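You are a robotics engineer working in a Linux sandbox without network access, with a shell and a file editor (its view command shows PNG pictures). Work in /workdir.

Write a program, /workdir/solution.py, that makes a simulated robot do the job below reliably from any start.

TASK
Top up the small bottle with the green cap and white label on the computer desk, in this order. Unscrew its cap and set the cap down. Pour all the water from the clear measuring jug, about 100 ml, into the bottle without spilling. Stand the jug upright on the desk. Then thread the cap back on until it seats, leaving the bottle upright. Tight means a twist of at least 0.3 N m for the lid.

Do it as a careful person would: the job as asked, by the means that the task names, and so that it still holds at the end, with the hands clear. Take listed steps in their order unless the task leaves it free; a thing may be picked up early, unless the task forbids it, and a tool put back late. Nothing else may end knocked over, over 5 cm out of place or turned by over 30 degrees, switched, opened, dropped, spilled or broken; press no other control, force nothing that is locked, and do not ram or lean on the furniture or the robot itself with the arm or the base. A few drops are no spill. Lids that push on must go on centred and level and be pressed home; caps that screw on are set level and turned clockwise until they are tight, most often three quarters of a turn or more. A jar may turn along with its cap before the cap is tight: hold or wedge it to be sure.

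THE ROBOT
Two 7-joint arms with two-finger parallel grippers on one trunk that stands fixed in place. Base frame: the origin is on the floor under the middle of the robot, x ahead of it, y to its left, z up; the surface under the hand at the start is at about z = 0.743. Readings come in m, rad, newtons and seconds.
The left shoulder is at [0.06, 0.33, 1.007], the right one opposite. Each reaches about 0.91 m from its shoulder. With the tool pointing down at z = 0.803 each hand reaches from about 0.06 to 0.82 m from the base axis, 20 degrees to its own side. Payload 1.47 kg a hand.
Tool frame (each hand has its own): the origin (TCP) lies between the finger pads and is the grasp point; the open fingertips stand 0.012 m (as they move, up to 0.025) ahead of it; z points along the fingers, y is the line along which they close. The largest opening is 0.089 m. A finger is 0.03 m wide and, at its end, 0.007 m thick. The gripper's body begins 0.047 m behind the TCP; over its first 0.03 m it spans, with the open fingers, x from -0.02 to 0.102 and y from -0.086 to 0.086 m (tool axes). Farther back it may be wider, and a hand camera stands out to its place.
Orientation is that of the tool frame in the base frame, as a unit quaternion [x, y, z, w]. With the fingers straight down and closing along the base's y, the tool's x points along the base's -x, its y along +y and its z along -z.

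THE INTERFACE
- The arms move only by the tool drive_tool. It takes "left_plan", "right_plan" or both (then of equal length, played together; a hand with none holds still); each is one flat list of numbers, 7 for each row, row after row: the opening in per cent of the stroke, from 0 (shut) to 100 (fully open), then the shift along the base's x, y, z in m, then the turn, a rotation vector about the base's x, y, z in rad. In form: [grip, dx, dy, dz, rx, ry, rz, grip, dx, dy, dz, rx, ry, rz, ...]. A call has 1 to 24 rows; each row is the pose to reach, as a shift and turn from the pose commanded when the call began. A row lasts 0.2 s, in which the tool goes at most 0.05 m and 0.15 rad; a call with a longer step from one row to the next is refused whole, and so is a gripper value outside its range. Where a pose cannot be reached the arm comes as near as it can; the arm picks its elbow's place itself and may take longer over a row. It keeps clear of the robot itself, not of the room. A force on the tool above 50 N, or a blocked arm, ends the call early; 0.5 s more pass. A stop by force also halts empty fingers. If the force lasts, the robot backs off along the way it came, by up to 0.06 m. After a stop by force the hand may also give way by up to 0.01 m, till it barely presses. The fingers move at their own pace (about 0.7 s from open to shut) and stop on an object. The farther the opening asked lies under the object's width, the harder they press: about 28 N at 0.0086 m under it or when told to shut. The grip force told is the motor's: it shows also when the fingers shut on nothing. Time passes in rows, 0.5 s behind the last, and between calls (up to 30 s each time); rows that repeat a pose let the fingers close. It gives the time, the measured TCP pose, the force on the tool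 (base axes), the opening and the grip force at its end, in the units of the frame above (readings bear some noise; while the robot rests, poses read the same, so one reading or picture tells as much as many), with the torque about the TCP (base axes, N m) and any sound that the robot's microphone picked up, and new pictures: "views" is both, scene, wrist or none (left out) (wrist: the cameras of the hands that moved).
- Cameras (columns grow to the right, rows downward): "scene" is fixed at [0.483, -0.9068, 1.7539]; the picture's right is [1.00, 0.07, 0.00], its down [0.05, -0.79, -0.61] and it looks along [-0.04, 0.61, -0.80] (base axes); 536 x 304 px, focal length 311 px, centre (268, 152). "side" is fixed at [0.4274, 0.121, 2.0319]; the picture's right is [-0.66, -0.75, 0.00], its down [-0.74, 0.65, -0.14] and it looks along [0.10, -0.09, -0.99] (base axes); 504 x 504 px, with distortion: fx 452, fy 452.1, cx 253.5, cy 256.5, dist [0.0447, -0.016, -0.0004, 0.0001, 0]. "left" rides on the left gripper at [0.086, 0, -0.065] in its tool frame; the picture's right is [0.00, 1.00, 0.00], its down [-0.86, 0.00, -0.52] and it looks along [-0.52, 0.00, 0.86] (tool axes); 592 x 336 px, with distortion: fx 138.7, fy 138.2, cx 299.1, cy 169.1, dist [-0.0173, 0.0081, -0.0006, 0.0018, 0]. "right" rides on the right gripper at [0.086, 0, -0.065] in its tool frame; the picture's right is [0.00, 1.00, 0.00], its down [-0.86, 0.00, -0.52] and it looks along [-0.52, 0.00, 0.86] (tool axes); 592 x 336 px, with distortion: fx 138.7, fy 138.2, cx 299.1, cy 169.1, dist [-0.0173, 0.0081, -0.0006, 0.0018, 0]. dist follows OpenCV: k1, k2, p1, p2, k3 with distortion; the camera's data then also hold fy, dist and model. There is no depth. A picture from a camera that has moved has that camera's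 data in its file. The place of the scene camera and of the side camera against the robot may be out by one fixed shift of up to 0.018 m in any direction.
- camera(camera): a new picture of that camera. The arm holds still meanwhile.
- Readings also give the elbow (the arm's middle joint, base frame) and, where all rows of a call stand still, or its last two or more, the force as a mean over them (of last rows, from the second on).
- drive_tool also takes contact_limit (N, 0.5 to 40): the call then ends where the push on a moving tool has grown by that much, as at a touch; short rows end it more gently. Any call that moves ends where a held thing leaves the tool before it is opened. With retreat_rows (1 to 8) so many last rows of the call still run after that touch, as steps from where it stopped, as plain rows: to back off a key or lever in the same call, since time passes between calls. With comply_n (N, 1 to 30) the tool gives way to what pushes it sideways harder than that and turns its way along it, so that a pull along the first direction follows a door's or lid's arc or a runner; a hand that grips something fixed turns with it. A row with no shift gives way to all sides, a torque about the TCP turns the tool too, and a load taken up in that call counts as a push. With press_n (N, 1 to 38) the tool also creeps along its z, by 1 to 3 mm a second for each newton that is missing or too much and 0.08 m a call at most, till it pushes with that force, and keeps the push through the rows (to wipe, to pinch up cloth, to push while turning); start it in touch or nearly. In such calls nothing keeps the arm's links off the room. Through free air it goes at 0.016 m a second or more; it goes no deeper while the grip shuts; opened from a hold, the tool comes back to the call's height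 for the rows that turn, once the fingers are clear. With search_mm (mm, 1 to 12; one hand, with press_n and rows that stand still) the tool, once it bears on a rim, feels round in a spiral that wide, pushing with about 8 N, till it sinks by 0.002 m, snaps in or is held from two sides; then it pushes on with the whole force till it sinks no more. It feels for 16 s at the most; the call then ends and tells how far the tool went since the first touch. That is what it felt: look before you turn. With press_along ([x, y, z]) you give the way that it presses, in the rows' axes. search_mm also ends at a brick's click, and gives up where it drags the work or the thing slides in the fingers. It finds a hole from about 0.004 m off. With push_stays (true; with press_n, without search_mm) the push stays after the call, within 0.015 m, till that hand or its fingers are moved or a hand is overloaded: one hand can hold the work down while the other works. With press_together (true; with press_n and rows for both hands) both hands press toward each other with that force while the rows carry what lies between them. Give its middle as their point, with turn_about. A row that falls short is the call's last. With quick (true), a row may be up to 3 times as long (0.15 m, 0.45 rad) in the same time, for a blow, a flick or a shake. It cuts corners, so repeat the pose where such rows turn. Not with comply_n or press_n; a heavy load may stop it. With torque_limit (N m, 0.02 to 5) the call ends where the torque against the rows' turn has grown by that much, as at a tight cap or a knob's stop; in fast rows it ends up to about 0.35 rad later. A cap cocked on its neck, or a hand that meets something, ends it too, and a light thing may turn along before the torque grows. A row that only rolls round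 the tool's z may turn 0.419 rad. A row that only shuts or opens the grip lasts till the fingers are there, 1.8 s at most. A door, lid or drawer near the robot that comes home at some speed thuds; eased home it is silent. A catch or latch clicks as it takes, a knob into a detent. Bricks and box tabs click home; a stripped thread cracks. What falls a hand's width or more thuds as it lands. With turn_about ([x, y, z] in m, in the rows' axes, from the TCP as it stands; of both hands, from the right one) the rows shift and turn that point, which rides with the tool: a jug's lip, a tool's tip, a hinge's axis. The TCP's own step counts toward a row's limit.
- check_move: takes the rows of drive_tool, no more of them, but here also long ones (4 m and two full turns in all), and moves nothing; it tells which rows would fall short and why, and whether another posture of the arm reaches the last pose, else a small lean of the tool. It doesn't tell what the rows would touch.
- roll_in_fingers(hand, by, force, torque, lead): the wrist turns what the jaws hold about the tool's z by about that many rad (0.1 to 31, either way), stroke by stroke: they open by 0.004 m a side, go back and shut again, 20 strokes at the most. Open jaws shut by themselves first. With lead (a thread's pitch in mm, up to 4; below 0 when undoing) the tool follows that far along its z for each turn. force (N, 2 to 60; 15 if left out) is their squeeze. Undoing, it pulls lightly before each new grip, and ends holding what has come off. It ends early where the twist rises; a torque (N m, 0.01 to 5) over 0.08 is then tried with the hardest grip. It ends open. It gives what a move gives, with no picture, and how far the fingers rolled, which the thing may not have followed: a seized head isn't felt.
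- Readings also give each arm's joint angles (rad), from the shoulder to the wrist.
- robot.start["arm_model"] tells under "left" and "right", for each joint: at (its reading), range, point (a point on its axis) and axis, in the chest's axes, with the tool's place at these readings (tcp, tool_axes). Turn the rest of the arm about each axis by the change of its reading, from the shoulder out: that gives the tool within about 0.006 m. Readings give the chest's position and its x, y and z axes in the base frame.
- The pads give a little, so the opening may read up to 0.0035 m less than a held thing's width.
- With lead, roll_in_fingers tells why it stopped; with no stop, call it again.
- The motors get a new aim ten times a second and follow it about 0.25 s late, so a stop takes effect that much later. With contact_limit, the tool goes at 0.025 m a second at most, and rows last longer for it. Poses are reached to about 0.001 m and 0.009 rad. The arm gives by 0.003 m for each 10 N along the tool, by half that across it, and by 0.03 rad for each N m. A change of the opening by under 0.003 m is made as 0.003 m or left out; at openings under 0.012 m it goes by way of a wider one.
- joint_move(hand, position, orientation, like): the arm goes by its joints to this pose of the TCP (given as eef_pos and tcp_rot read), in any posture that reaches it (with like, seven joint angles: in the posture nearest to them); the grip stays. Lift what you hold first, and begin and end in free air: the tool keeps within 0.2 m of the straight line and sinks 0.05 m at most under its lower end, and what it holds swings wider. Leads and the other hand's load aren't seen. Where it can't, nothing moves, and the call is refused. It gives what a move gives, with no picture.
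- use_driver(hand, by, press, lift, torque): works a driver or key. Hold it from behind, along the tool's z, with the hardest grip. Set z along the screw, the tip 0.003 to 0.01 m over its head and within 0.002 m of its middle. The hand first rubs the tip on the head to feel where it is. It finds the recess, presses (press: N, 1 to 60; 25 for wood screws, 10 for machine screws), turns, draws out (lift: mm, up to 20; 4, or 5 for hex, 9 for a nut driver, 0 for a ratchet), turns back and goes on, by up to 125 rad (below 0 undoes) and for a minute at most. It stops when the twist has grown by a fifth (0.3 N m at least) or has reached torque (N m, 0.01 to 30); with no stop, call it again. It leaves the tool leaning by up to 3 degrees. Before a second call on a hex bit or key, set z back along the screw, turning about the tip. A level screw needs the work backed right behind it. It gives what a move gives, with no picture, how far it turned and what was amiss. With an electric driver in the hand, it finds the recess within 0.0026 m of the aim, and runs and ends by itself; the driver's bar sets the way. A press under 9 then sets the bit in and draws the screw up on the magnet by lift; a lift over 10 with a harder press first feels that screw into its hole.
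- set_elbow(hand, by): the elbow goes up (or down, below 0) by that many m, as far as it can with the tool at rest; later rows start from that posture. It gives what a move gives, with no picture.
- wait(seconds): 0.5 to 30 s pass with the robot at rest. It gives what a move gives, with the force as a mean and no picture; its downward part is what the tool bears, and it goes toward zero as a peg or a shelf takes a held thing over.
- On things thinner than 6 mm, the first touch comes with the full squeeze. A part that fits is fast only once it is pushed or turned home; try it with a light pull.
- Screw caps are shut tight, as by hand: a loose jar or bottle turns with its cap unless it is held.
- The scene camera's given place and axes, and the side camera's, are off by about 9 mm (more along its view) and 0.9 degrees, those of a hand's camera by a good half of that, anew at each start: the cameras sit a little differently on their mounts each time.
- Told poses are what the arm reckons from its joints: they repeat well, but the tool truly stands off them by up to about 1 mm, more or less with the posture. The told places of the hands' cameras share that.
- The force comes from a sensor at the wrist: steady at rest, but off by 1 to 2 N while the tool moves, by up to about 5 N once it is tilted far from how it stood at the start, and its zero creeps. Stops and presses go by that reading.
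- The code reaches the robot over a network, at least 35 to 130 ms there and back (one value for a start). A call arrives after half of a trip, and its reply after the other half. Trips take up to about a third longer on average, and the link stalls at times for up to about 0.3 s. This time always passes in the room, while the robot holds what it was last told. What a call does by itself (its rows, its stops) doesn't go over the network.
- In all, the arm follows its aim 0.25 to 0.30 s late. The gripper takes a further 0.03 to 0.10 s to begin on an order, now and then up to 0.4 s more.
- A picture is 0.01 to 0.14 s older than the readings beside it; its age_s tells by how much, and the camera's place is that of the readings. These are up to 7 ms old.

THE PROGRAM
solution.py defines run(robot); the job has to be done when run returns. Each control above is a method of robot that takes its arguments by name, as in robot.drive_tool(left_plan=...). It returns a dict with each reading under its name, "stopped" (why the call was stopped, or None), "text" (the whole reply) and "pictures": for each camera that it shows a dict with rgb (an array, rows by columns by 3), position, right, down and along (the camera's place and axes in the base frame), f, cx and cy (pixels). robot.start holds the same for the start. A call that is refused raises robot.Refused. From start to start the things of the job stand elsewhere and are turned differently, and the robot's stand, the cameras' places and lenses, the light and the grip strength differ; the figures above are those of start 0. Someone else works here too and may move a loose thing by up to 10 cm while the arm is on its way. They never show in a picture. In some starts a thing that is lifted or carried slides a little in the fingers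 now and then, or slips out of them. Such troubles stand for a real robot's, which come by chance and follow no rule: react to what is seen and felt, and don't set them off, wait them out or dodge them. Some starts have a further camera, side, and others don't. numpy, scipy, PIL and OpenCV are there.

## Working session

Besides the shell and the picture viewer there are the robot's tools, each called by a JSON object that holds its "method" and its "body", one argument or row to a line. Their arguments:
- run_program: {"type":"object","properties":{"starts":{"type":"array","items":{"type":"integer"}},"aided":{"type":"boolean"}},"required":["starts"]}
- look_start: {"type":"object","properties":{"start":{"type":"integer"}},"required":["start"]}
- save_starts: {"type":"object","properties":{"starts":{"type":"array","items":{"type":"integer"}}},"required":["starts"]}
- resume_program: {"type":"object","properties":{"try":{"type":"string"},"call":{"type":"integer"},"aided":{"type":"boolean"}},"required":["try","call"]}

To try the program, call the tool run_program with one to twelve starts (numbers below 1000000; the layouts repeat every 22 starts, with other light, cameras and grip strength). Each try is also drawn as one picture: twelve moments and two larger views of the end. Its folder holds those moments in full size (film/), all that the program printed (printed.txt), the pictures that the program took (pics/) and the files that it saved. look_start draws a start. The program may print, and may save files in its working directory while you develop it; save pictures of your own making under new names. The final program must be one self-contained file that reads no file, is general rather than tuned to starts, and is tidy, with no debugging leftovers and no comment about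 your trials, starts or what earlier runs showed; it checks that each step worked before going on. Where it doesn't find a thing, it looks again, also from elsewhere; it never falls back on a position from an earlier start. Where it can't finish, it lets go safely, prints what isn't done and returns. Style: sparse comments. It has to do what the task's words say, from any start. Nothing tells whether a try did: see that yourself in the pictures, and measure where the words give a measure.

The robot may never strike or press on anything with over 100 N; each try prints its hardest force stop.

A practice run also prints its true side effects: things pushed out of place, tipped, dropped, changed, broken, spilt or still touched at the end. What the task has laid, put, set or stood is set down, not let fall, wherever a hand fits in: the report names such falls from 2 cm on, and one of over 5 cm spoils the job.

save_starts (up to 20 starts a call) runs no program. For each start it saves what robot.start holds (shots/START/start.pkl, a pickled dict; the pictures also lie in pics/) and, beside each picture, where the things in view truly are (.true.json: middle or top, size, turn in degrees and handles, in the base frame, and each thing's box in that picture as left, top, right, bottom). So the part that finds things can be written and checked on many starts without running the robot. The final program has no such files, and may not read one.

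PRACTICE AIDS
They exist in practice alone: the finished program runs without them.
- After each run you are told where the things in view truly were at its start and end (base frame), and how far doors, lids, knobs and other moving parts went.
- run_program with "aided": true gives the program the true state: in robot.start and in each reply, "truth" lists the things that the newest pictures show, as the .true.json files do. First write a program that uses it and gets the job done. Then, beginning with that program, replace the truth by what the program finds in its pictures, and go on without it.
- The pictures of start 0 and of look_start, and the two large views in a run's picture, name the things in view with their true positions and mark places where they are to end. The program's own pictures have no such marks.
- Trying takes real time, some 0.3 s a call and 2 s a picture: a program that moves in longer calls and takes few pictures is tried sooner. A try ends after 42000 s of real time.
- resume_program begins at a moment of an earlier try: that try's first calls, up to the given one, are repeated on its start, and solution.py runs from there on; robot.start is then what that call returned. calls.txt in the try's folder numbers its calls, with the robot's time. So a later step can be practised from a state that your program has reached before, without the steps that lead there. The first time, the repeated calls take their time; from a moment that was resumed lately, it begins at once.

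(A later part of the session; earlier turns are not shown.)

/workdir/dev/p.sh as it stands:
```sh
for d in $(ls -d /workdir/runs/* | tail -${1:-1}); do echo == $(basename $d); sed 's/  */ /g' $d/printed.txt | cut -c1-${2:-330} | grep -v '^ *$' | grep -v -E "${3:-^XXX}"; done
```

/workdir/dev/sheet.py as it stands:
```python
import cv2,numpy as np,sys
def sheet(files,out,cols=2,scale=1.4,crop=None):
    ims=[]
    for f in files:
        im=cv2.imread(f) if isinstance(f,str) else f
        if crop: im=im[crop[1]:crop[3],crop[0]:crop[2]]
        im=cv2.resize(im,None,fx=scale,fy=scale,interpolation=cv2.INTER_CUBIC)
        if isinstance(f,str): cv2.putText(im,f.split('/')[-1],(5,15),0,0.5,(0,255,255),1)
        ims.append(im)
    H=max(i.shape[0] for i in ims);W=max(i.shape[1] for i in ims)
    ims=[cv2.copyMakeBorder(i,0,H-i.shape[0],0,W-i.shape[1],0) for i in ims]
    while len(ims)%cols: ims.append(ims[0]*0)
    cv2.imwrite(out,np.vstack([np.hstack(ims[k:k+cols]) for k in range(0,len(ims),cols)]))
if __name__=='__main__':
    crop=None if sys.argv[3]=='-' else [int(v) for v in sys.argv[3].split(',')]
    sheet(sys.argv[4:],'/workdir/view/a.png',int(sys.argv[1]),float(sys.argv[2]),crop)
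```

{"method": "run_program", "body": {
  "starts": [0,1,7,8,17,21],
  "aided": true
}}

```text
start 0: the program ran to its end; ended at 209 s after 126 calls; force stops 0; side effects: vitamins is still touched; picture: runs/018_start0/film.png
truly, at the start (base frame, m): vitamin bottle middle [0.419, -0.005, 0.804], turned -114.0 degrees; measuring jug middle [0.485, 0.133, 0.815], turned 12.0 degrees; desk top top [0.67, -0.14, 0.743], turned 0.0 degrees; lid middle [0.419, -0.005, 0.859], turned -114.0 degrees; power bank middle [0.52, 0.28, 0.75], turned 70.0 degrees
truly, at the end (base frame, m): vitamin bottle middle [0.42, -0.005, 0.805], turned -113.0 degrees; measuring jug middle [0.487, 0.133, 0.815], turned 12.0 degrees; desk top top [0.67, -0.14, 0.743], turned 0.0 degrees; lid middle [0.42, -0.005, 0.86], turned -22.0 degrees; computer space key middle [0.635, -0.026, 0.76], slid to -0.0 (shut 0.0, open 0.003); computer v key middle [0.658, -0.013, 0.76], slid to -0.0 (shut 0.0, open 0.003); computer c key middle [0.658, 0.007, 0.76], slid to -0.0 (shut 0.0, open 0.003); computer b key middle [0.659, -0.033, 0.76], slid to -0.0 (shut 0.0, open 0.003); computer x key middle [0.658, 0.027, 0.76], slid to -0.0 (shut 0.0, open 0.003); computer n key middle [0.659, -0.053, 0.76], slid to -0.0 (shut 0.0, open 0.003); computer z key middle [0.657, 0.047, 0.76], slid to -0.0 (shut 0.0, open 0.003); computer m key middle [0.66, -0.073, 0.76], slid to -0.0 (shut 0.0, open 0.003); computer f key middle [0.679, -0.007, 0.76], slid to -0.0 (shut 0.0, open 0.003); computer g key middle [0.68, -0.027, 0.76], slid to -0.0 (shut 0.0, open 0.003); computer d key middle [0.679, 0.013, 0.76], slid to -0.0 (shut 0.0, open 0.003); computer h key middle [0.68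, -0.047, 0.76], slid to -0.0 (shut 0.0, open 0.003)
truly, parts that move: laptop lid turns from 0 (shut) to 112 (open) degrees: -0 at the start, -0 to -0 on the way, -0 at the end; computer number pad 0 key slides from 0 (shut) to 3 (open) mm: -0 at the start, -0 to -0 on the way, -0 at the end; computer number pad 1 key slides from 0 (shut) to 3 (open) mm: -0 at the start, -0 to -0 on the way, -0 at the end; computer m key slides from 0 (shut) to 3 (open) mm: -0 at the start, -0 to -0 on the way, -0 at the end; computer enter key slides from 0 (shut) to 3 (open) mm: -0 at the start, -0 to -0 on the way, -0 at the end; computer number pad 2 key slides from 0 (shut) to 3 (open) mm: -0 at the start, -0 to -0 on the way, -0 at the end; computer space key slides from 0 (shut) to 3 (open) mm: -0 at the start, -0 to -0 on the way, -0 at the end; computer number pad 3 key slides from 0 (shut) to 3 (open) mm: -0 at the start, -0 to -0 on the way, -0 at the end

start 1: the program ran to its end; ended at 214 s after 128 calls; force stops 0; side effects: vitamins is still touched; picture: runs/018_start1/film.png
truly, at the start (base frame, m): vitamin bottle middle [0.569, -0.161, 0.804], turned -40.0 degrees; measuring jug middle [0.479, 0.047, 0.815], turned 98.0 degrees; desk top top [0.72, -0.19, 0.743], turned 0.0 degrees; lid middle [0.569, -0.161, 0.859], turned -40.0 degrees; laptop lid middle [0.535, -0.395, 0.761], turned to -0.0 degrees (shut 0.0, open 112.0); laptop middle [0.538, -0.395, 0.749], turned -91.0 degrees; power bank middle [0.57, 0.23, 0.75], turned 70.0 degrees
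truly, at the end (base frame, m): vitamin bottle middle [0.547, -0.139, 0.805], turned -45.0 degrees; measuring jug middle [0.478, 0.047, 0.815], turned 98.0 degrees; desk top top [0.72, -0.19, 0.743], turned 0.0 degrees; lid middle [0.547, -0.139, 0.86], turned 45.0 degrees; computer space key middle [0.685, -0.076, 0.76], slid to -0.0 (shut 0.0, open 0.003); computer m key middle [0.71, -0.123, 0.76], slid to -0.0 (shut 0.0, open 0.003); computer n key middle [0.709, -0.103, 0.76], slid to -0.0 (shut 0.0, open 0.003); computer b key middle [0.709, -0.083, 0.76], slid to -0.0 (shut 0.0, open 0.003); computer v key middle [0.708, -0.063, 0.76], slid to -0.0 (shut 0.0, open 0.003); computer k key middle [0.731, -0.137, 0.76], slid to -0.0 (shut 0.0, open 0.003); computer keyboard middle [0.728, -0.15, 0.75], turned -89.0 degrees; computer l key middle [0.731, -0.157, 0.76], slid to -0.0 (shut 0.0, open 0.003); computer j key middle [0.73, -0.117, 0.76], slid to -0.0 (shut 0.0, open 0.003); computer h key middle [0.73, -0.097, 0.76], slid to -0.0 (shut 0.0, open 0.003); computer enter key middle [0.732, -0.195, 0.76], slid to -0.0 (shut 0.0, open 0.003); computer c key middle [0.708, -0.043, 0.76], slid to -0.0 (shut 0.0, open 0.003)
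truly, parts that move: laptop lid turns from 0 (shut) to 112 (open) degrees: -0 at the start, -0 to -0 on the way, -0 at the end; computer number pad 0 key slides from 0 (shut) to 3 (open) mm: -0 at the start, -0 to -0 on the way, -0 at the end; computer number pad 3 key slides from 0 (shut) to 3 (open) mm: -0 at the start, -0 to -0 on the way, -0 at the end; computer number pad 2 key slides from 0 (shut) to 3 (open) mm: -0 at the start, -0 to -0 on the way, -0 at the end; computer number pad 1 key slides from 0 (shut) to 3 (open) mm: -0 at the start, -0 to -0 on the way, -0 at the end; computer number pad 6 key slides from 0 (shut) to 3 (open) mm: -0 at the start, -0 to -0 on the way, -0 at the end; computer number pad 5 key slides from 0 (shut) to 3 (open) mm: -0 at the start, -0 to -0 on the way, -0 at the end; computer number pad 4 key slides from 0 (shut) to 3 (open) mm: -0 at the start, -0 to -0 on the way, -0 at the end

start 7: the program ran to its end; ended at 225 s after 127 calls; force stops 0; side effects: vitamins is still touched; picture: runs/018_start7/film.png
truly, at the start (base frame, m): vitamin bottle middle [0.486, -0.048, 0.804], turned -92.0 degrees; measuring jug middle [0.473, 0.1, 0.815], turned -145.0 degrees; desk top top [0.67, -0.14, 0.743], turned 0.0 degrees; lid middle [0.486, -0.048, 0.859], turned -92.0 degrees
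truly, at the end (base frame, m): vitamin bottle middle [0.486, -0.047, 0.805], turned -96.0 degrees; measuring jug middle [0.466, 0.097, 0.815], turned -147.0 degrees; desk top top [0.67, -0.14, 0.743], turned 0.0 degrees; lid middle [0.486, -0.047, 0.86], turned -10.0 degrees; computer space key middle [0.635, -0.026, 0.76], slid to -0.0 (shut 0.0, open 0.003); computer n key middle [0.659, -0.053, 0.76], slid to -0.0 (shut 0.0, open 0.003); computer m key middle [0.66, -0.073, 0.76], slid to -0.0 (shut 0.0, open 0.003); computer b key middle [0.659, -0.033, 0.76], slid to -0.0 (shut 0.0, open 0.003); computer v key middle [0.658, -0.013, 0.76], slid to -0.0 (shut 0.0, open 0.003); computer c key middle [0.658, 0.007, 0.76], slid to -0.0 (shut 0.0, open 0.003); computer x key middle [0.658, 0.027, 0.76], slid to -0.0 (shut 0.0, open 0.003); computer h key middle [0.68, -0.047, 0.76], slid to -0.0 (shut 0.0, open 0.003); computer j key middle [0.68, -0.067, 0.76], slid to -0.0 (shut 0.0, open 0.003); computer g key middle [0.68, -0.027, 0.76], slid to -0.0 (shut 0.0, open 0.003); computer k key middle [0.681, -0.087, 0.76], slid to -0.0 (shut 0.0, open 0.003); computer f key middle [0.679, -0.007, 0.76], slid to -0.0 (shut 0.0, open 0.003)
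truly, parts that move: laptop lid turns from 0 (shut) to 112 (open) degrees: -0 at the start, -0 to -0 on the way, -0 at the end; computer number pad 0 key slides from 0 (shut) to 3 (open) mm: -0 at the start, -0 to -0 on the way, -0 at the end; computer number pad 1 key slides from 0 (shut) to 3 (open) mm: -0 at the start, -0 to -0 on the way, -0 at the end; computer number pad 2 key slides from 0 (shut) to 3 (open) mm: -0 at the start, -0 to -0 on the way, -0 at the end; computer number pad 3 key slides from 0 (shut) to 3 (open) mm: -0 at the start, -0 to -0 on the way, -0 at the end; computer enter key slides from 0 (shut) to 3 (open) mm: -0 at the start, -0 to -0 on the way, -0 at the end; computer number pad 4 key slides from 0 (shut) to 3 (open) mm: -0 at the start, -0 to -0 on the way, -0 at the end; computer number pad 5 key slides from 0 (shut) to 3 (open) mm: -0 at the start, -0 to -0 on the way, -0 at the end

start 8: the program ran to its end; ended at 134 s after 81 calls; force stops 0; side effects: vitamins is still touched; water jug is still touched; picture: runs/018_start8/film.png
truly, at the start (base frame, m): vitamin bottle middle [0.403, 0.017, 0.804], turned -102.0 degrees; measuring jug middle [0.453, 0.144, 0.815], turned -7.0 degrees; desk top top [0.67, -0.09, 0.743], turned 0.0 degrees; lid middle [0.403, 0.017, 0.859], turned -102.0 degrees
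truly, at the end (base frame, m): vitamin bottle middle [0.404, 0.017, 0.805], turned -103.0 degrees; measuring jug middle [0.463, 0.171, 0.865], turned 13.0 degrees; desk top top [0.67, -0.09, 0.743], turned 0.0 degrees; lid middle [0.556, 0.017, 0.753], turned 114.0 degrees; power bank middle [0.52, 0.33, 0.75], turned 70.0 degrees; computer z key middle [0.657, 0.097, 0.76], slid to -0.0 (shut 0.0, open 0.003); computer space key middle [0.635, 0.024, 0.76], slid to -0.0 (shut 0.0, open 0.003); charging cable middle [0.653, 0.269, 0.747]; computer x key middle [0.658, 0.077, 0.76], slid to -0.0 (shut 0.0, open 0.003); computer a key middle [0.678, 0.103, 0.76], slid to -0.0 (shut 0.0, open 0.003); computer c key middle [0.658, 0.057, 0.76], slid to -0.0 (shut 0.0, open 0.003); computer s key middle [0.679, 0.083, 0.76], slid to -0.0 (shut 0.0, open 0.003); computer q key middle [0.699, 0.109, 0.76], slid to -0.0 (shut 0.0, open 0.003); computer b key middle [0.659, 0.017, 0.76], slid to -0.0 (shut 0.0, open 0.003); computer n key middle [0.659, -0.003, 0.76], slid to -0.0 (shut 0.0, open 0.003); computer d key middle [0.679, 0.063, 0.76], slid to -0.0 (shut 0.0, open 0.003)
truly, parts that move: laptop lid turns from 0 (shut) to 112 (open) degrees: -0 at the start, -0 to -0 on the way, -0 at the end; computer number pad 0 key slides from 0 (shut) to 3 (open) mm: -0 at the start, -0 to -0 on the way, -0 at the end; computer number pad 1 key slides from 0 (shut) to 3 (open) mm: -0 at the start, -0 to -0 on the way, -0 at the end; computer number pad 2 key slides from 0 (shut) to 3 (open) mm: -0 at the start, -0 to -0 on the way, -0 at the end; computer number pad 3 key slides from 0 (shut) to 3 (open) mm: -0 at the start, -0 to -0 on the way, -0 at the end; computer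 enter key slides from 0 (shut) to 3 (open) mm: -0 at the start, -0 to -0 on the way, -0 at the end; computer m key slides from 0 (shut) to 3 (open) mm: -0 at the start, -0 to -0 on the way, -0 at the end; computer l key slides from 0 (shut) to 3 (open) mm: -0 at the start, -0 to -0 on the way, -0 at the end

start 17: the program ran to its end; ended at 206 s after 128 calls; force stops 0; side effects: vitamins is still touched; picture: runs/018_start17/film.png
truly, at the start (base frame, m): vitamin bottle middle [0.446, -0.057, 0.804], turned -130.0 degrees; measuring jug middle [0.431, 0.156, 0.815], turned 154.0 degrees; desk top top [0.62, -0.09, 0.743], turned 0.0 degrees; lid middle [0.446, -0.057, 0.859], turned -130.0 degrees; computer space key middle [0.585, 0.024, 0.76], slid to -0.0 (shut 0.0, open 0.003); computer z key middle [0.607, 0.097, 0.76], slid to -0.0 (shut 0.0, open 0.003); computer x key middle [0.608, 0.077, 0.76], slid to -0.0 (shut 0.0, open 0.003); computer c key middle [0.608, 0.057, 0.76], slid to -0.0 (shut 0.0, open 0.003); computer v key middle [0.608, 0.037, 0.76], slid to -0.0 (shut 0.0, open 0.003); computer b key middle [0.609, 0.017, 0.76], slid to -0.0 (shut 0.0, open 0.003); computer a key middle [0.628, 0.103, 0.76], slid to -0.0 (shut 0.0, open 0.003); computer s key middle [0.629, 0.083, 0.76], slid to -0.0 (shut 0.0, open 0.003); computer d key middle [0.629, 0.063, 0.76], slid to -0.0 (shut 0.0, open 0.003); computer n key middle [0.609, -0.003, 0.76], slid to -0.0 (shut 0.0, open 0.003); power bank middle [0.47, 0.33, 0.75], turned 70.0 degrees; computer f key middle [0.629, 0.043, 0.76], slid to -0.0 (shut 0.0, open 0.003)
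truly, at the end (base frame, m): vitamin bottle middle [0.445, -0.056, 0.805], turned -135.0 degrees; measuring jug middle [0.425, 0.161, 0.815], turned 149.0 degrees; desk top top [0.62, -0.09, 0.743], turned 0.0 degrees; lid middle [0.445, -0.056, 0.86], turned -39.0 degrees; computer space key middle [0.585, 0.024, 0.76], slid to -0.0 (shut 0.0, open 0.003); computer m key middle [0.61, -0.023, 0.76], slid to -0.0 (shut 0.0, open 0.003); computer n key middle [0.609, -0.003, 0.76], slid to -0.0 (shut 0.0, open 0.003); computer b key middle [0.609, 0.017, 0.76], slid to -0.0 (shut 0.0, open 0.003); computer l key middle [0.631, -0.057, 0.76], slid to -0.0 (shut 0.0, open 0.003); computer keyboard middle [0.628, -0.05, 0.75], turned -89.0 degrees; computer k key middle [0.631, -0.037, 0.76], slid to -0.0 (shut 0.0, open 0.003); computer enter key middle [0.632, -0.095, 0.76], slid to -0.0 (shut 0.0, open 0.003); computer j key middle [0.63, -0.017, 0.76], slid to -0.0 (shut 0.0, open 0.003); computer number pad 0 key middle [0.612, -0.162, 0.76], slid to -0.0 (shut 0.0, open 0.003); computer v key middle [0.608, 0.037, 0.76], slid to -0.0 (shut 0.0, open 0.003); computer h key middle [0.63, 0.003, 0.76], slid to -0.0 (shut 0.0, open 0.003)
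truly, parts that move: computer space key slides from 0 (shut) to 3 (open) mm: -0 at the start, -0 to -0 on the way, -0 at the end; computer z key slides from 0 (shut) to 3 (open) mm: -0 at the start, -0 to -0 on the way, -0 at the end; computer x key slides from 0 (shut) to 3 (open) mm: -0 at the start, -0 to -0 on the way, -0 at the end; computer c key slides from 0 (shut) to 3 (open) mm: -0 at the start, -0 to -0 on the way, -0 at the end; computer v key slides from 0 (shut) to 3 (open) mm: -0 at the start, -0 to -0 on the way, -0 at the end; computer b key slides from 0 (shut) to 3 (open) mm: -0 at the start, -0 to -0 on the way, -0 at the end; computer a key slides from 0 (shut) to 3 (open) mm: -0 at the start, -0 to -0 on the way, -0 at the end; computer s key slides from 0 (shut) to 3 (open) mm: -0 at the start, -0 to -0 on the way, -0 at the end

start 21: the program ran to its end; ended at 138 s after 82 calls; force stops 0; side effects: vitamins is still touched; water jug is still touched; picture: runs/018_start21/film.png
truly, at the start (base frame, m): vitamin bottle middle [0.353, -0.03, 0.804], turned 103.0 degrees; measuring jug middle [0.424, 0.172, 0.815], turned -2.0 degrees; desk top top [0.62, -0.09, 0.743], turned 0.0 degrees; lid middle [0.353, -0.03, 0.859], turned 103.0 degrees
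truly, at the end (base frame, m): vitamin bottle middle [0.353, -0.03, 0.805], turned 104.0 degrees; measuring jug middle [0.428, 0.145, 0.859], turned 13.0 degrees; desk top top [0.62, -0.09, 0.743], turned 0.0 degrees; lid middle [0.468, 0.012, 0.753], turned -12.0 degrees; computer z key middle [0.607, 0.097, 0.76], slid to -0.0 (shut 0.0, open 0.003); computer x key middle [0.608, 0.077, 0.76], slid to -0.0 (shut 0.0, open 0.003); computer a key middle [0.628, 0.103, 0.76], slid to -0.0 (shut 0.0, open 0.003); computer c key middle [0.608, 0.057, 0.76], slid to -0.0 (shut 0.0, open 0.003); computer s key middle [0.629, 0.083, 0.76], slid to -0.0 (shut 0.0, open 0.003); computer space key middle [0.585, 0.024, 0.76], slid to -0.0 (shut 0.0, open 0.003); computer q key middle [0.649, 0.109, 0.76], slid to -0.0 (shut 0.0, open 0.003); computer d key middle [0.629, 0.063, 0.76], slid to -0.0 (shut 0.0, open 0.003); computer v key middle [0.608, 0.037, 0.76], slid to -0.0 (shut 0.0, open 0.003); charging cable middle [0.603, 0.269, 0.747]; computer w key middle [0.65, 0.089, 0.76], slid to -0.0 (shut 0.0, open 0.003); power bank middle [0.47, 0.33, 0.75], turned 70.0 degrees
truly, parts that move: laptop lid turns from 0 (shut) to 112 (open) degrees: -0 at the start, -0 to -0 on the way, -0 at the end; computer number pad 0 key slides from 0 (shut) to 3 (open) mm: -0 at the start, -0 to -0 on the way, -0 at the end; computer number pad 3 key slides from 0 (shut) to 3 (open) mm: -0 at the start, -0 to -0 on the way, -0 at the end; computer number pad 2 key slides from 0 (shut) to 3 (open) mm: -0 at the start, -0 to -0 on the way, -0 at the end; computer number pad 1 key slides from 0 (shut) to 3 (open) mm: -0 at the start, -0 to -0 on the way, -0 at the end; computer enter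 key slides from 0 (shut) to 3 (open) mm: -0 at the start, -0 to -0 on the way, -0 at the end; computer number pad 6 key slides from 0 (shut) to 3 (open) mm: -0 at the start, -0 to -0 on the way, -0 at the end; computer number pad 5 key slides from 0 (shut) to 3 (open) mm: -0 at the start, -0 to -0 on the way, -0 at the end
```

```bash
cd /workdir && sh dev/p.sh 6 220 | head -150
```

```text
== 018_start0
[0 None] STEP finding the bottle
[11 16.4] mount [ 4.6023 5.1218 -3.1024 -8.8672 6.1025 -3.4283] [ 0.4186 -0.0055 0.869 ] 0.35 4
[11 16.4] STEP holding the bottle
[19 25.5] STEP finding the jug
[19 25.5] swing 85.7 55.0
[20 27.1] swing 54.9 55.0
[24 32.0] jug [0.4704 0.1294 0.743 ] 12.9 0.75
[24 32.0] spot [ 0.564 -0.004 0.743] 395.0 0.0249
[24 32.0] STEP unscrewing the cap
[42 71.9] STEP setting the cap down
[43 73.1] swing 59.9 55.0
[47 82.8] !! drive_tool ["stopped in row 9 (left hand): the force on the tool changed by as much as was asked; the commanded pose now lies on the row's line, as far along as the tool got"]
[47 82.8] touch [ 0. 0. -0.4]
[49 85.8] STEP pouring
[49 85.8] swing 45.6 63.4
[50 86.9] swing 61.6 63.4
[52 90.5] jug near [0.4705 0.1295 0.743 ] 372.9 0.68 0.73
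[54 91.8] jug near [0.4704 0.1295 0.743 ] 372.9 0.54 0.41
[55 93.1] swing 33.9 36.0
[59 99.8] width 0.0495
[64 105.0] carry [ 1.831 0.595 -1.597 2.114 0.553 0.901 -1.157] [ 0.3239 -0.2028 0.0155] [ 0.1 0.2 -2.5]
[67 108.5] carry [ 2.135 1.114 -1.644 2.126 0.548 0.67 -0.768] [ 0.1476 -0.6309 -0.4472] [ 0.1 0.1 -2.6]
[67 108.5] swing 69.2 22.0
[68 110.3] swing 24.3 22.0
[74 119.0] carry [ 2.426 0.915 -1.443 2.225 -0.922 0.906 0.627] [ 0.3183 -0.5691 -0.3741] [ 0. 0. -1.4]
[75 122.3] carry [ 2.204 0.881 -0.929 2.103 -1.22 1.566 0.96 ] [-0.1497 -0.2566 -0.7573] [-0.3 0.2 -2.2]
[78 124.5] STEP standing the jug on the desk
[79 127.9] carry [ 1.951 0.201 -1.084 2.149 -1.157 0.979 0.503] [ 0.5065 -0.1851 -0.2952] [ 0.1 0.3 -1.6]
[80 129.3] swing 6.96 60.0
[81 131.3] swing 60.0 60.0
[82 134.5] carry [ 1.346 0.449 -1.107 1.93 0.459 1.045 -1.3 ] [ 0.3951 -0.0638 -0.1 ] [-0.2 0.2 -1.6]
[83 135.7] weights 2.65 1.65
[86 141.3] !! drive_tool ["stopped in row 9 (left hand): the force on the tool changed by as much as was asked; the commanded pose now lies on the row's line, as far along as the tool got"]
[86 141.3] touch [0. 0. 0.]
[89 145.1] tare -0.03
[89 145.1] STEP screwing the cap on
[103 166.3] !! drive_tool ["stopped in row 11 (left hand): the force on the tool changed by as much as was asked; the commanded pose now lies on the row's line, as far along as the tool got"]
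[103 166.3] seat [ 0. 0. 14.2]
[104 172.7] !! drive_tool ['the left tool went since the first touch: [0.0024, -0.0003, -0.0134]', 'stopped in row 3 (left hand): it sank and bears again, or is held from two sides; the commanded pose is now the measured
[104 172.7] searched [ 3.0579 -0.8059 0.6 ]
[105 176.6] screw 90.0 [0.04 0.22 0.04] [-5.4 0.2 4.5] [ 1.6579 -1.7059 7.5 ]
[109 187.2] screw 180.0 [0.1 0.05 0.03] [0.9 1.2 3.6] [1.5579 0.4941 6.4 ]
[113 197.0] !! drive_tool ['stopped in row 16 (left hand): the torque grew by the amount asked; the commanded pose is now the measured one']
[113 197.0] screw 266.0 [ 0.1 0.03 -0.29] [0.1 0.8 0.6] [1.1579 0.1941 5.7 ]
[114 198.0] twist [-0.02 0. -0.29]
[116 199.8] twist [-0.01 -0.02 0.24]
[118 201.7] twist [-0.06 0.03 0.54]
[120 203.5] twist [ 0.01 -0.01 0.54]
[122 205.3] twist [-0.01 0.02 0.53]
[124 207.2] twist [-0.03 0.02 1.05]
Traceback (most recent call last):
 File "solution.py", line 846, in run
 try: body(Spy(robot))
 ~~~~^^^^^^^^^^^^
 File "solution.py", line 821, in run
 step()
 ~~~~^^
 File "solution.py", line 658, in screw_cap_on
 raise GiveUp("the cap did not get tight")
<run_path>.GiveUp: the cap did not get tight
== 018_start1
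[0 None] STEP finding the bottle
[11 18.1] mount [ 0.6246 1.6366 2.7578 -0.2638 -0.6803 2.7752] [ 0.5687 -0.1618 0.869 ] 0.34 4
[11 18.1] STEP holding the bottle
[21 30.5] STEP finding the jug
[21 30.5] swing 69.9 55.0
[22 32.0] swing 60.2 55.0
[26 37.3] jug [0.4804 0.0315 0.743 ] 98.0 0.79
[26 37.3] spot [ 0.612 -0.032 0.743] 380.0 0.0256
[26 37.3] STEP unscrewing the cap
[44 78.1] STEP setting the cap down
[45 79.3] swing 60.0 55.0
[49 89.7] !! drive_tool ["stopped in row 9 (left hand): the force on the tool changed by as much as was asked; the commanded pose now lies on the row's line, as far along as the tool got"]
[49 89.7] touch [ 0. 0. -0.4]
[51 92.6] STEP pouring
[51 92.6] swing 46.3 51.4
[53 94.6] jug near [0.4804 0.0317 0.743 ] 458.7 0.7 0.71
[55 96.0] jug near [0.4809 0.0316 0.743 ] 459.0 0.55 0.48
[56 97.3] swing 16.7 50.8
[57 98.7] swing 49.4 50.8
[61 105.6] width 0.0496
[66 112.5] carry [ 1.173 0.915 -1.101 1.271 0.649 1.185 -0.963] [ 0.6592 -0.8047 0.4155] [-0.2 0. -2.2]
[69 116.1] carry [ 1.491 1.192 -1.365 1.208 0.438 0.953 -0.553] [-0.0171 -0.4328 -0.0472] [-0.7 -0.1 -2. ]
[69 116.1] swing 70.6 22.0
[70 117.7] swing 29.5 22.0
[76 126.4] carry [ 1.766 1.117 -1.143 1.45 -0.777 0.983 0.401] [ 0.2536 -0.171 1.2259] [-1. -0.3 -0.5]
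[77 129.0] carry [ 1.864 1.452 -1.215 1.374 -0.885 1.248 0.592] [-0.4144 -0.1585 0.3427] [-1.5 -0.1 -1. ]
[80 131.3] STEP standing the jug on the desk
[81 134.9] carry [ 1.443 0.871 -0.88 1.356 -0.539 0.871 0.056] [-0.1581 -0.187 -0.0952] [-0.6 -0.1 -0.8]
[82 136.3] swing 27.9 60.0
[83 137.7] swing 61.3 60.0
[84 142.5] carry [ 1.876 0.555 -1.525 2.119 0.635 1.093 0.188] [0.2021 0.0949 0.2 ] [ 0. 0. -1.7]
[85 143.8] weights 3.1 1.87
[88 149.2] !! drive_tool ["stopped in row 8 (left hand): the force on the tool changed by as much as was asked; the commanded pose now lies on the row's line, as far along as the tool got"]
[88 149.2] touch [0. 0. 0.5]
[91 153.2] tare 0.25
[91 153.2] STEP screwing the cap on
[105 173.3] !! drive_tool ["stopped in row 11 (left hand): the force on the tool changed by as much as was asked; the commanded pose now lies on the row's line, as far along as the tool got"]
[105 173.3] seat [ 0. 0. 14.]
[106 177.5] !! drive_tool ['the left tool went since the first touch: [0.0015, -0.0008, -0.0134]', 'stopped in row 3 (left hand): it sank and bears again, or is held from two sides; the commanded pose is now the measured
[106 177.5] searched [ 1.5932 -1.1078 0.5 ]
[107 181.4] screw 90.0 [0. 0. 0.05] [-4.8 1.3 3.6] [ 0.4932 -1.8078 7.6 ]
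[111 191.2] screw 180.0 [ 0.04 -0.07 0.04] [-1.1 0.2 3. ] [-0.2068 -0.6078 5.9 ]
[115 201.8] !! drive_tool ['stopped in row 16 (left hand): the torque grew by the amount asked; the commanded pose is now the measured one']
[115 201.8] screw 265.6 [-0.01 -0.04 -0.36] [-1.8 1.1 0.9] [0.4932 0.3922 5.8 ]
[116 202.8] twist [-0.01 -0.03 -0.42]
[118 204.7] twist [-0.05 -0.06 0.11]
[120 206.7] twist [-0.02 -0.05 0.56]
[122 208.6] twist [-0.06 -0.03 0.56]
[124 210.5] twist [-0.01 -0.02 0.55]
[126 212.3] twist [-0.02 -0.06 0.75]
Traceback (most recent call last):
 File "solution.py", line 846, in run
 try: body(Spy(robot))
 ~~~~^^^^^^^^^^^^
 File "solution.py", line 821, in run
 step()
 ~~~~^^
 File "solution.py", line 658, in screw_cap_on
 raise GiveUp("the cap did not get tight")
<run_path>.GiveUp: the cap did not get tight
== 018_start17
[0 None] STEP finding the bottle
[11 16.2] mount [-7.407 -1.5385 1.1886 1.432 -9.1216 -7.1857] [ 0.4453 -0.058 0.869 ] 0.34 4
[11 16.2] STEP holding the bottle
[19 25.4] STEP finding the jug
[19 25.4] swing 82.6 55.0
[20 27.0] swing 55.8 55.0
[24 32.2] jug [0.4429 0.1492 0.743 ] 153.8 0.74
[24 32.2] spot [0.36 0.028 0.743] 470.0 0.0159
[24 32.2] STEP unscrewing the cap
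[42 72.4] STEP setting the cap down
[43 73.6] swing 58.1 55.0
[47 81.4] !! drive_tool ["stopped in row 9 (left hand): the force on the tool changed by as much as was asked; the commanded pose now lies on the row's line, as far along as the tool got"]
[47 81.4] touch [ 0. 0. -0.4]
[49 84.2] STEP pouring
[49 84.2] swing 49.7 55.5
[51 86.1] jug near [0.4437 0.1487 0.743 ] 513.8 0.74 0.77
[53 87.5] jug near [0.4437 0.1488 0.743 ] 514.0 0.71 0.73
[54 88.9] swing 33.1 61.8
[55 90.2] swing 61.3 61.8
[59 96.5] width 0.0496
[64 104.8] carry [ 1.655 0.569 -1.365 1.946 0.469 0.918 -1.016] [0.4359 0.3039 0.3155] [-0.1 0.1 -3. ]
[67 108.5] carry [ 1.995 1.037 -1.524 1.915 0.368 0.709 -0.592] [-0.0404 -0.0242 0.0528] [-0.3 0.3 -2.9]
[67 108.5] swing 63.9 22.0
[68 110.2] swing 24.0 22.0
[75 119.4] carry [ 2.238 0.967 -1.325 2.004 -0.862 0.942 0.56 ] [-0.6697 -0.8624 -2.0741] [0.2 0.1 1.2]
[76 122.3] carry [ 2.176 1.114 -1.04 1.894 -1.098 1.415 0.824] [-0.1376 -0.4499 -3.1573] [-0.2 0.5 -2.5]
[79 124.6] STEP standing the jug on the desk
```

```bash
cd /workdir && sh dev/p.sh 6 200 'STEP|swing|row.s line|jug near' | sed -n '95,220p'
```

```text
[107 172.4] screw 90.0 [-0.08 0. 0.03] [-3.3 1.3 3.2] [ 0.37 -0.6992 5.6 ]
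[111 183.2] screw 180.0 [-0.05 -0.07 0.05] [-1.4 2.1 4.2] [-0.23 -0.2992 5.9 ]
[115 193.6] !! drive_tool ['stopped in row 16 (left hand): the torque grew by the amount asked; the commanded pose is now the measured one']
[115 193.6] screw 266.2 [ 0. -0.07 -0.16] [-0.5 1. 0.4] [-0.63 0.0008 5.8 ]
[116 194.6] twist [ 0. -0.06 -0.28]
[118 196.4] twist [-0.02 -0.07 0.14]
[120 198.3] twist [ 0.01 -0.02 0.56]
[122 200.2] twist [-0.07 -0.05 0.56]
[124 202.0] twist [-0.05 -0.11 0.6 ]
[126 203.8] twist [-0.03 -0.06 0.59]
Traceback (most recent call last):
 File "solution.py", line 846, in run
 try: body(Spy(robot))
 ~~~~^^^^^^^^^^^^
 File "solution.py", line 821, in run
 step()
 ~~~~^^
 File "solution.py", line 658, in screw_cap_on
 raise GiveUp("the cap did not get tight")
<run_path>.GiveUp: the cap did not get tight
== 018_start21
[11 17.6] mount [-3.1407 -2.8562 1.5225 -2.9188 0.1209 0.242 ] [ 0.3534 -0.0308 0.869 ] 0.4 4
[24 33.8] jug [0.4089 0.1714 0.743 ] 358.7 0.81
[24 33.8] spot [0.468 0.012 0.743] 380.0 0.0257
[47 85.8] touch [0. 0. 0.4]
[60 104.6] width 0.0499
[65 110.0] carry [ 2.112 0.841 -1.812 2.257 0.761 1.035 -1.223] [ 0.4782 -0.191 0.3155] [-0.6 -0.3 -2.5]
[68 113.7] carry [ 2.332 1.239 -1.723 2.189 0.614 0.808 -0.74 ] [ 0.5019 -0.2191 -0.5472] [ 0.1 -2.4 -1.4]
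[75 124.6] carry [ 2.381 0.527 -1.114 2.164 -1.117 1.377 0.756] [ 0.0726 -0.0572 -0.1741] [ 0. -5.1 0.7]
[76 127.7] carry [ 2.103 0.752 -0.641 2.03 -1.244 1.852 0.937] [ 0.8047 -0.6447 -0.6573] [ 0. -5.4 1.4]
[80 133.2] carry [ 1.833 0.082 -0.749 2.18 -1.157 1.204 0.581] [-0.0391 -0.8733 0.0048] [-0.1 -3.6 0. ]
[82 138.2] !! drive_tool ['the left forearm leant on something, up to 33 N', 'hardest press of base, trunk or arm so far: 32 N', 'stops so far: 1', 'stopped in row 12 (left hand): the arm was blocked 
Traceback (most recent call last):
 File "solution.py", line 846, in run
 try: body(Spy(robot))
 ~~~~^^^^^^^^^^^^
 File "solution.py", line 821, in run
 step()
 ~~~~^^
 File "solution.py", line 791, in stand_jug
 self.carry(paced(self.way_in, 0.03, 0.13, 1, 0) + paced(self.way_round, 0.03, 0.13, 1, 0))
 ~~~~~~~~~~^^^^^^^^^^^^^^^^^^^^^^^^^^^^^^^^^^^^^^^^^^^^^^^^^^^^^^^^^^^^^^^^^^^^^^^^^^^^^^^^
 File "solution.py", line 757, in carry
 raise GiveUp("the jug could not be moved as planned")
<run_path>.GiveUp: the jug could not be moved as planned
== 018_start7
[11 17.2] mount [ 3.6307 5.1747 -11.3094 2.2276 -7.9603 3.3587] [ 0.4857 -0.0484 0.869 ] 0.33 4
[24 33.3] jug [0.4843 0.1078 0.743 ] 215.4 0.68
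[24 33.3] spot [0.68 0.128 0.743] 395.0 0.0778
[47 87.2] touch [ 0. 0. -0.3]
[59 103.7] width 0.0497
[65 115.1] carry [ 1.45 0.639 -1.25 1.801 0.522 0.96 -1.073] [ 0.0044 -0.6416 -0.1845] [ 0. -0.2 -2.9]
[68 118.7] carry [ 1.852 1.04 -1.473 1.822 0.387 0.688 -0.639] [ 0.3281 -0.4698 -0.2472] [ 0.2 0. -2.8]
[75 129.2] carry [ 2.129 0.997 -1.33 1.965 -0.883 0.862 0.562] [-0.2012 -0.7079 -0.3741] [ 0. 0.5 -1.8]
[76 132.3] carry [ 2.107 1.147 -1.082 1.88 -1.122 1.33 0.85 ] [ 0.0308 -0.2954 -0.2573] [-0.1 1. -2.2]
[80 138.8] carry [ 1.705 0.518 -1.005 1.881 -0.887 0.792 0.309] [ 0.1871 -0.1239 -0.4952] [-0.2 -0.1 -1.9]
[84 150.4] carry [ 2. 1.133 -1.766 2.122 1.105 1.503 2.047] [ 0.578 0.3003 -0.3 ] [ 0.3 -0.1 -1.8]
[85 151.7] weights 2.7 2.03
[87 155.1] touch [0. 0. 9.1]
[90 159.9] tare 0.61
[104 181.6] seat [ 0. 0. 12.]
[105 186.4] !! drive_tool ['the left tool went since the first touch: [0.0013, -0.0014, -0.0135]', 'stopped in row 3 (left hand): it sank and bears again, or is held from two sides; the commanded pose
[105 186.4] searched [ 2.0384 -1.8447 -1.6 ]
[106 190.3] screw 90.0 [ 0.04 -0.03 0.05] [-4.5 0.3 4.7] [ 0.3384 -2.5447 5.3 ]
[110 201.2] screw 180.0 [0.15 0.14 0.04] [0.7 0.1 4.5] [0.7384 0.5553 5.9 ]
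[114 211.7] !! drive_tool ['stopped in row 16 (left hand): the torque grew by the amount asked; the commanded pose is now the measured one']
[114 211.7] screw 266.6 [ 0.09 -0.04 -0.11] [0. 0. 0.7] [0.3384 0.1553 5.8 ]
[115 212.8] twist [ 0.13 -0.03 -0.19]
[117 214.7] twist [0.05 0.07 0.35]
[119 216.7] twist [0.11 0.09 0.56]
[121 218.6] twist [0.07 0.08 0.56]
[123 220.6] twist [0.05 0.02 0.6 ]
[125 222.6] twist [ 0.1 -0.02 1.12]
Traceback (most recent call last):
 File "solution.py", line 846, in run
 try: body(Spy(robot))
 ~~~~^^^^^^^^^^^^
 File "solution.py", line 821, in run
 step()
 ~~~~^^
 File "solution.py", line 658, in screw_cap_on
 raise GiveUp("the cap did not get tight")
<run_path>.GiveUp: the cap did not get tight
== 018_start8
[11 16.2] mount [ 2.0472 0.5776 6.7819 -9.6196 -5.824 -2.5468] [0.4033 0.015 0.869 ] 0.32 4
[24 31.6] jug [0.4387 0.1444 0.743 ] 353.3 0.84
[24 31.6] spot [0.556 0.016 0.743] 350.0 0.0268
[47 83.0] touch [0. 0. 0.5]
[59 99.5] width 0.0495
[64 105.5] carry [ 1.897 0.714 -1.714 2.183 0.689 0.949 -1.293] [ 0.2973 -0.0431 0.5155] [ 0.3 -0.3 -2.7]
[67 109.0] carry [ 2.19 1.225 -1.705 2.206 0.712 0.707 -0.902] [0.121 0.0288 0.1528] [ 0.6 0.1 -2.9]
[74 119.8] carry [ 2.515 0.826 -1.473 2.313 -1.005 0.963 0.689] [0.0917 0.5906 0.0259] [ 0.6 0.1 -2.2]
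[75 123.0] carry [ 2.234 0.805 -0.901 2.187 -1.234 1.623 1. ] [-0.3762 0.7031 -0.1573] [ 0.8 0.3 -2.1]
[79 128.5] carry [ 2.075 0.044 -1.161 2.236 -1.269 1.084 0.557] [-0.22 0.3746 0.4048] [ 0.5 -0.1 -2. ]
[81 133.8] !! drive_tool ['the left forearm leant on something, up to 140 N', 'hardest press of base, trunk or arm so far: 59 N', 'stops so far: 1', 'stopped in row 12 (left hand): the arm was blocked
Traceback (most recent call last):
 File "solution.py", line 846, in run
 try: body(Spy(robot))
 ~~~~^^^^^^^^^^^^
 File "solution.py", line 821, in run
 step()
 ~~~~^^
 File "solution.py", line 791, in stand_jug
 self.carry(paced(self.way_in, 0.03, 0.13, 1, 0) + paced(self.way_round, 0.03, 0.13, 1, 0))
 ~~~~~~~~~~^^^^^^^^^^^^^^^^^^^^^^^^^^^^^^^^^^^^^^^^^^^^^^^^^^^^^^^^^^^^^^^^^^^^^^^^^^^^^^^^
 File "solution.py", line 757, in carry
 raise GiveUp("the jug could not be moved as planned")
<run_path>.GiveUp: the jug could not be moved as planned
```

```bash
cd /workdir && sh dev/p.sh 6 200 'STEP|row.s line|jug near' | awk '/start17/,/screw 90/' | tail -32;  sh dev/p.sh 6 200 | grep -E '==|swing' | awk '/start21/,0'; cat dev/data.py; ls runs/018_start7 runs/018_start7/pics
```

```text
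== 018_start17
[11 16.2] mount [-7.407 -1.5385 1.1886 1.432 -9.1216 -7.1857] [ 0.4453 -0.058 0.869 ] 0.34 4
[19 25.4] swing 82.6 55.0
[20 27.0] swing 55.8 55.0
[24 32.2] jug [0.4429 0.1492 0.743 ] 153.8 0.74
[24 32.2] spot [0.36 0.028 0.743] 470.0 0.0159
[43 73.6] swing 58.1 55.0
[47 81.4] touch [ 0. 0. -0.4]
[49 84.2] swing 49.7 55.5
[54 88.9] swing 33.1 61.8
[55 90.2] swing 61.3 61.8
[59 96.5] width 0.0496
[64 104.8] carry [ 1.655 0.569 -1.365 1.946 0.469 0.918 -1.016] [0.4359 0.3039 0.3155] [-0.1 0.1 -3. ]
[67 108.5] carry [ 1.995 1.037 -1.524 1.915 0.368 0.709 -0.592] [-0.0404 -0.0242 0.0528] [-0.3 0.3 -2.9]
[67 108.5] swing 63.9 22.0
[68 110.2] swing 24.0 22.0
[75 119.4] carry [ 2.238 0.967 -1.325 2.004 -0.862 0.942 0.56 ] [-0.6697 -0.8624 -2.0741] [0.2 0.1 1.2]
[76 122.3] carry [ 2.176 1.114 -1.04 1.894 -1.098 1.415 0.824] [-0.1376 -0.4499 -3.1573] [-0.2 0.5 -2.5]
[80 127.9] carry [ 1.831 0.45 -1.035 1.946 -0.908 0.867 0.349] [2.0186 0.7216 1.0048] [2.3 1.2 5.9]
[82 130.1] swing 16.8 60.0
[83 131.8] swing 60.7 60.0
[85 138.7] carry [ 2.204 1.018 -1.972 2.48 0.925 1.365 0.798] [-0.1625 0.4769 0.6 ] [-0.1 0.2 -1.9]
[86 139.9] weights 2.78 1.72
[88 142.8] touch [ 0. 0. 14.4]
[91 146.5] tare 0.29
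[105 164.4] seat [ 0. 0. 11.9]
[106 168.6] !! drive_tool ['the left tool went since the first touch: [0.0009, -0.0001, -0.0132]', 'stopped in row 3 (left hand): it sank and bears again, or is held from two sides; the commanded pose
[106 168.6] searched [ 1.47 0.0008 -1.6 ]
[107 172.4] screw 90.0 [-0.08 0. 0.03] [-3.3 1.3 3.2] [ 0.37 -0.6992 5.6 ]
== 018_start21
[19 26.7] swing 8.04 55.0
[20 28.6] swing 55.0 55.0
[43 75.9] swing 59.3 55.0
[49 88.6] swing 32.7 63.4
[50 89.8] swing 62.3 63.4
[55 97.4] swing 25.1 36.0
[56 98.5] swing 35.3 36.0
[68 113.7] swing 77.1 22.0
[69 115.6] swing 26.2 22.0
[81 134.4] swing -0.0575 60.0
== 018_start7
[19 26.6] swing 79.9 55.0
[20 28.2] swing 57.7 55.0
[43 77.1] swing 60.2 55.0
[49 90.1] swing 48.4 50.0
[54 96.0] swing 56.2 74.1
[55 97.3] swing 74.3 74.1
[68 118.7] swing 63.5 22.0
[69 120.5] swing 25.0 22.0
[81 140.2] swing 18.5 60.0
[82 142.0] swing 59.7 60.0
== 018_start8
[19 25.1] swing 86.7 55.0
[20 26.7] swing 55.9 55.0
[43 72.1] swing 60.2 55.0
[49 85.8] swing 36.3 60.4
[50 87.0] swing 59.5 60.4
[55 92.7] swing 33.7 36.0
[67 109.0] swing 75.9 22.0
[68 111.0] swing 24.5 22.0
[80 129.8] swing -0.23 60.0
from main import *
import pickle, glob
from sheet import sheet
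np.set_printoptions(precision=1, suppress=True, linewidth=200)
def load(d):
    log=pickle.load(open(d+'/log.pkl','rb'));m=[l['note'][1]/1000 for l in log if l.get('note',[0])[0]=='mount']
    if not m: return None
    T={};V=[]
    for l in log:
        if 'call' not in l: continue
        T.update({t['name']:t for t in l['reply'].get('truth') or []})
        if l['call']=='camera':
            c=l['args']['camera'];V.append(dict(tag=l['tag'],cam=c,pic=l['reply']['pictures'][c],view=View(l['reply']['pictures'][c],m[-1] if c=='left' else np.zeros(6)),T=dict(T),n=l['n']))
    r=dict(name=d.split('/')[-1],V=V,mount=m[-1],log=log)
    if 'measuring jug' in T:
        t=T['measuring jug'];r['y']=t['yaw']*DEG;r['j']=at_height(np.array(t['centre'])-heading(r['y'])*.0147,DESK)
    return r
def runs(*pats): return [r for p in pats for d in sorted(glob.glob('/workdir/runs/'+p+'*')) for r in [load(d)] if r]
def views(r,*tags): return [v['view'] for v in r['V'] if v['tag'] in tags and v['cam']=='left']
def patch(v,o,a,b,ra,rb,res=.0005):
    A,B=np.meshgrid(np.arange(*ra,res),np.arange(rb[1],rb[0],-res))
    uv=v.project(o+A[...,None]*a+B[...,None]*b).astype(np.float32)
    return cv2.remap(v.rgb,uv[...,0],uv[...,1],cv2.INTER_CUBIC).astype(np.float32)
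def show(im,gain=2.): return np.clip((im-np.median(im))*gain+110,0,255).astype(np.uint8)[...,::-1].copy()
runs/018_start7:
calls.txt
film
film.png
log.pkl
pics
printed.txt
solution.py

runs/018_start7/pics:
000_left.json
000_left.png
000_right.json
000_right.png
000_scene.json
000_scene.png
000_side.json
000_side.png
006_left.json
006_left.png
008_left.json
008_left.png
011_left.json
011_left.png
013_left.json
013_left.png
017_left.json
017_left.png
019_left.json
019_left.png
023_left.json
023_left.png
026_left.json
026_left.png
029_left.json
029_left.png
065_left.json
065_left.png
068_left.json
068_left.png
076_left.json
076_left.png
080_left.json
080_left.png
084_left.json
084_left.png
085_right.json
085_right.png
089_left.json
089_left.png
090_right.json
090_right.png
092_left.json
092_left.png
093_right.json
093_right.png
098_left.json
098_left.png
099_right.json
099_right.png
108_left.json
108_left.png
116_left.json
116_left.png
119_left.json
119_left.png
122_left.json
122_left.png
127_left.json
127_left.png
128_right.json
128_right.png
```

View /workdir/runs/018_start7/film.png

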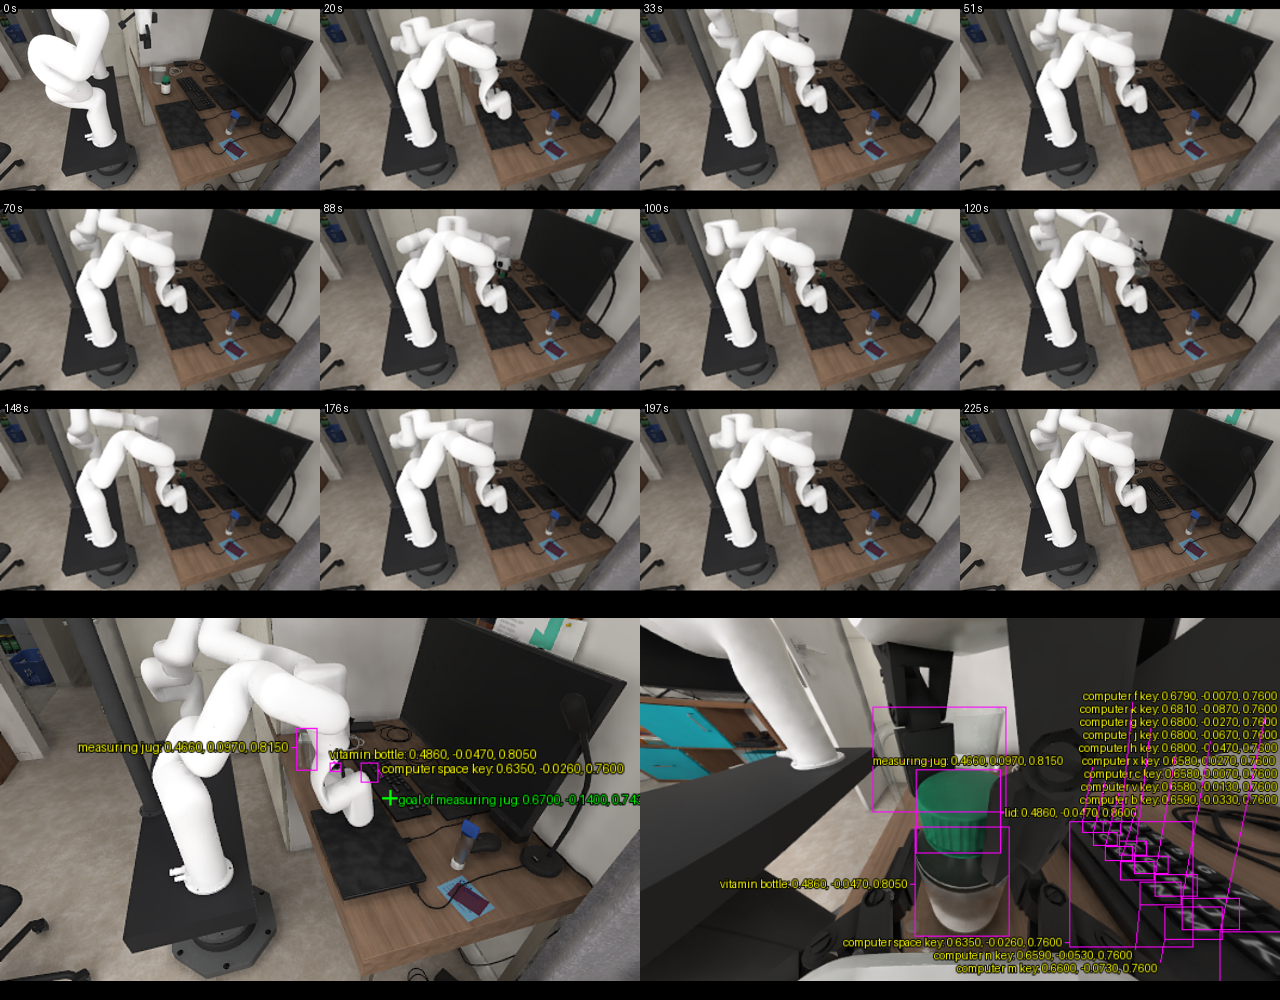

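```bash
cd /workdir
cd runs/018_start7/pics && python3 ../../../dev/sheet.py 3 1 - 076_left.png 080_left.png 084_left.png 089_left.png 092_left.png 098_left.png 108_left.png 122_left.png 127_left.png; cat ../../../dev/sheet.py
```

```text
import cv2,numpy as np,sys
def sheet(files,out,cols=2,scale=1.4,crop=None):
    ims=[]
    for f in files:
        im=cv2.imread(f) if isinstance(f,str) else f
        if crop: im=im[crop[1]:crop[3],crop[0]:crop[2]]
        im=cv2.resize(im,None,fx=scale,fy=scale,interpolation=cv2.INTER_CUBIC)
        if isinstance(f,str): cv2.putText(im,f.split('/')[-1],(5,15),0,0.5,(0,255,255),1)
        ims.append(im)
    H=max(i.shape[0] for i in ims);W=max(i.shape[1] for i in ims)
    ims=[cv2.copyMakeBorder(i,0,H-i.shape[0],0,W-i.shape[1],0) for i in ims]
    while len(ims)%cols: ims.append(ims[0]*0)
    cv2.imwrite(out,np.vstack([np.hstack(ims[k:k+cols]) for k in range(0,len(ims),cols)]))
if __name__=='__main__':
    crop=None if sys.argv[3]=='-' else [int(v) for v in sys.argv[3].split(',')]
    sheet(sys.argv[4:],'/workdir/view/a.png',int(sys.argv[1]),float(sys.argv[2]),crop)
```

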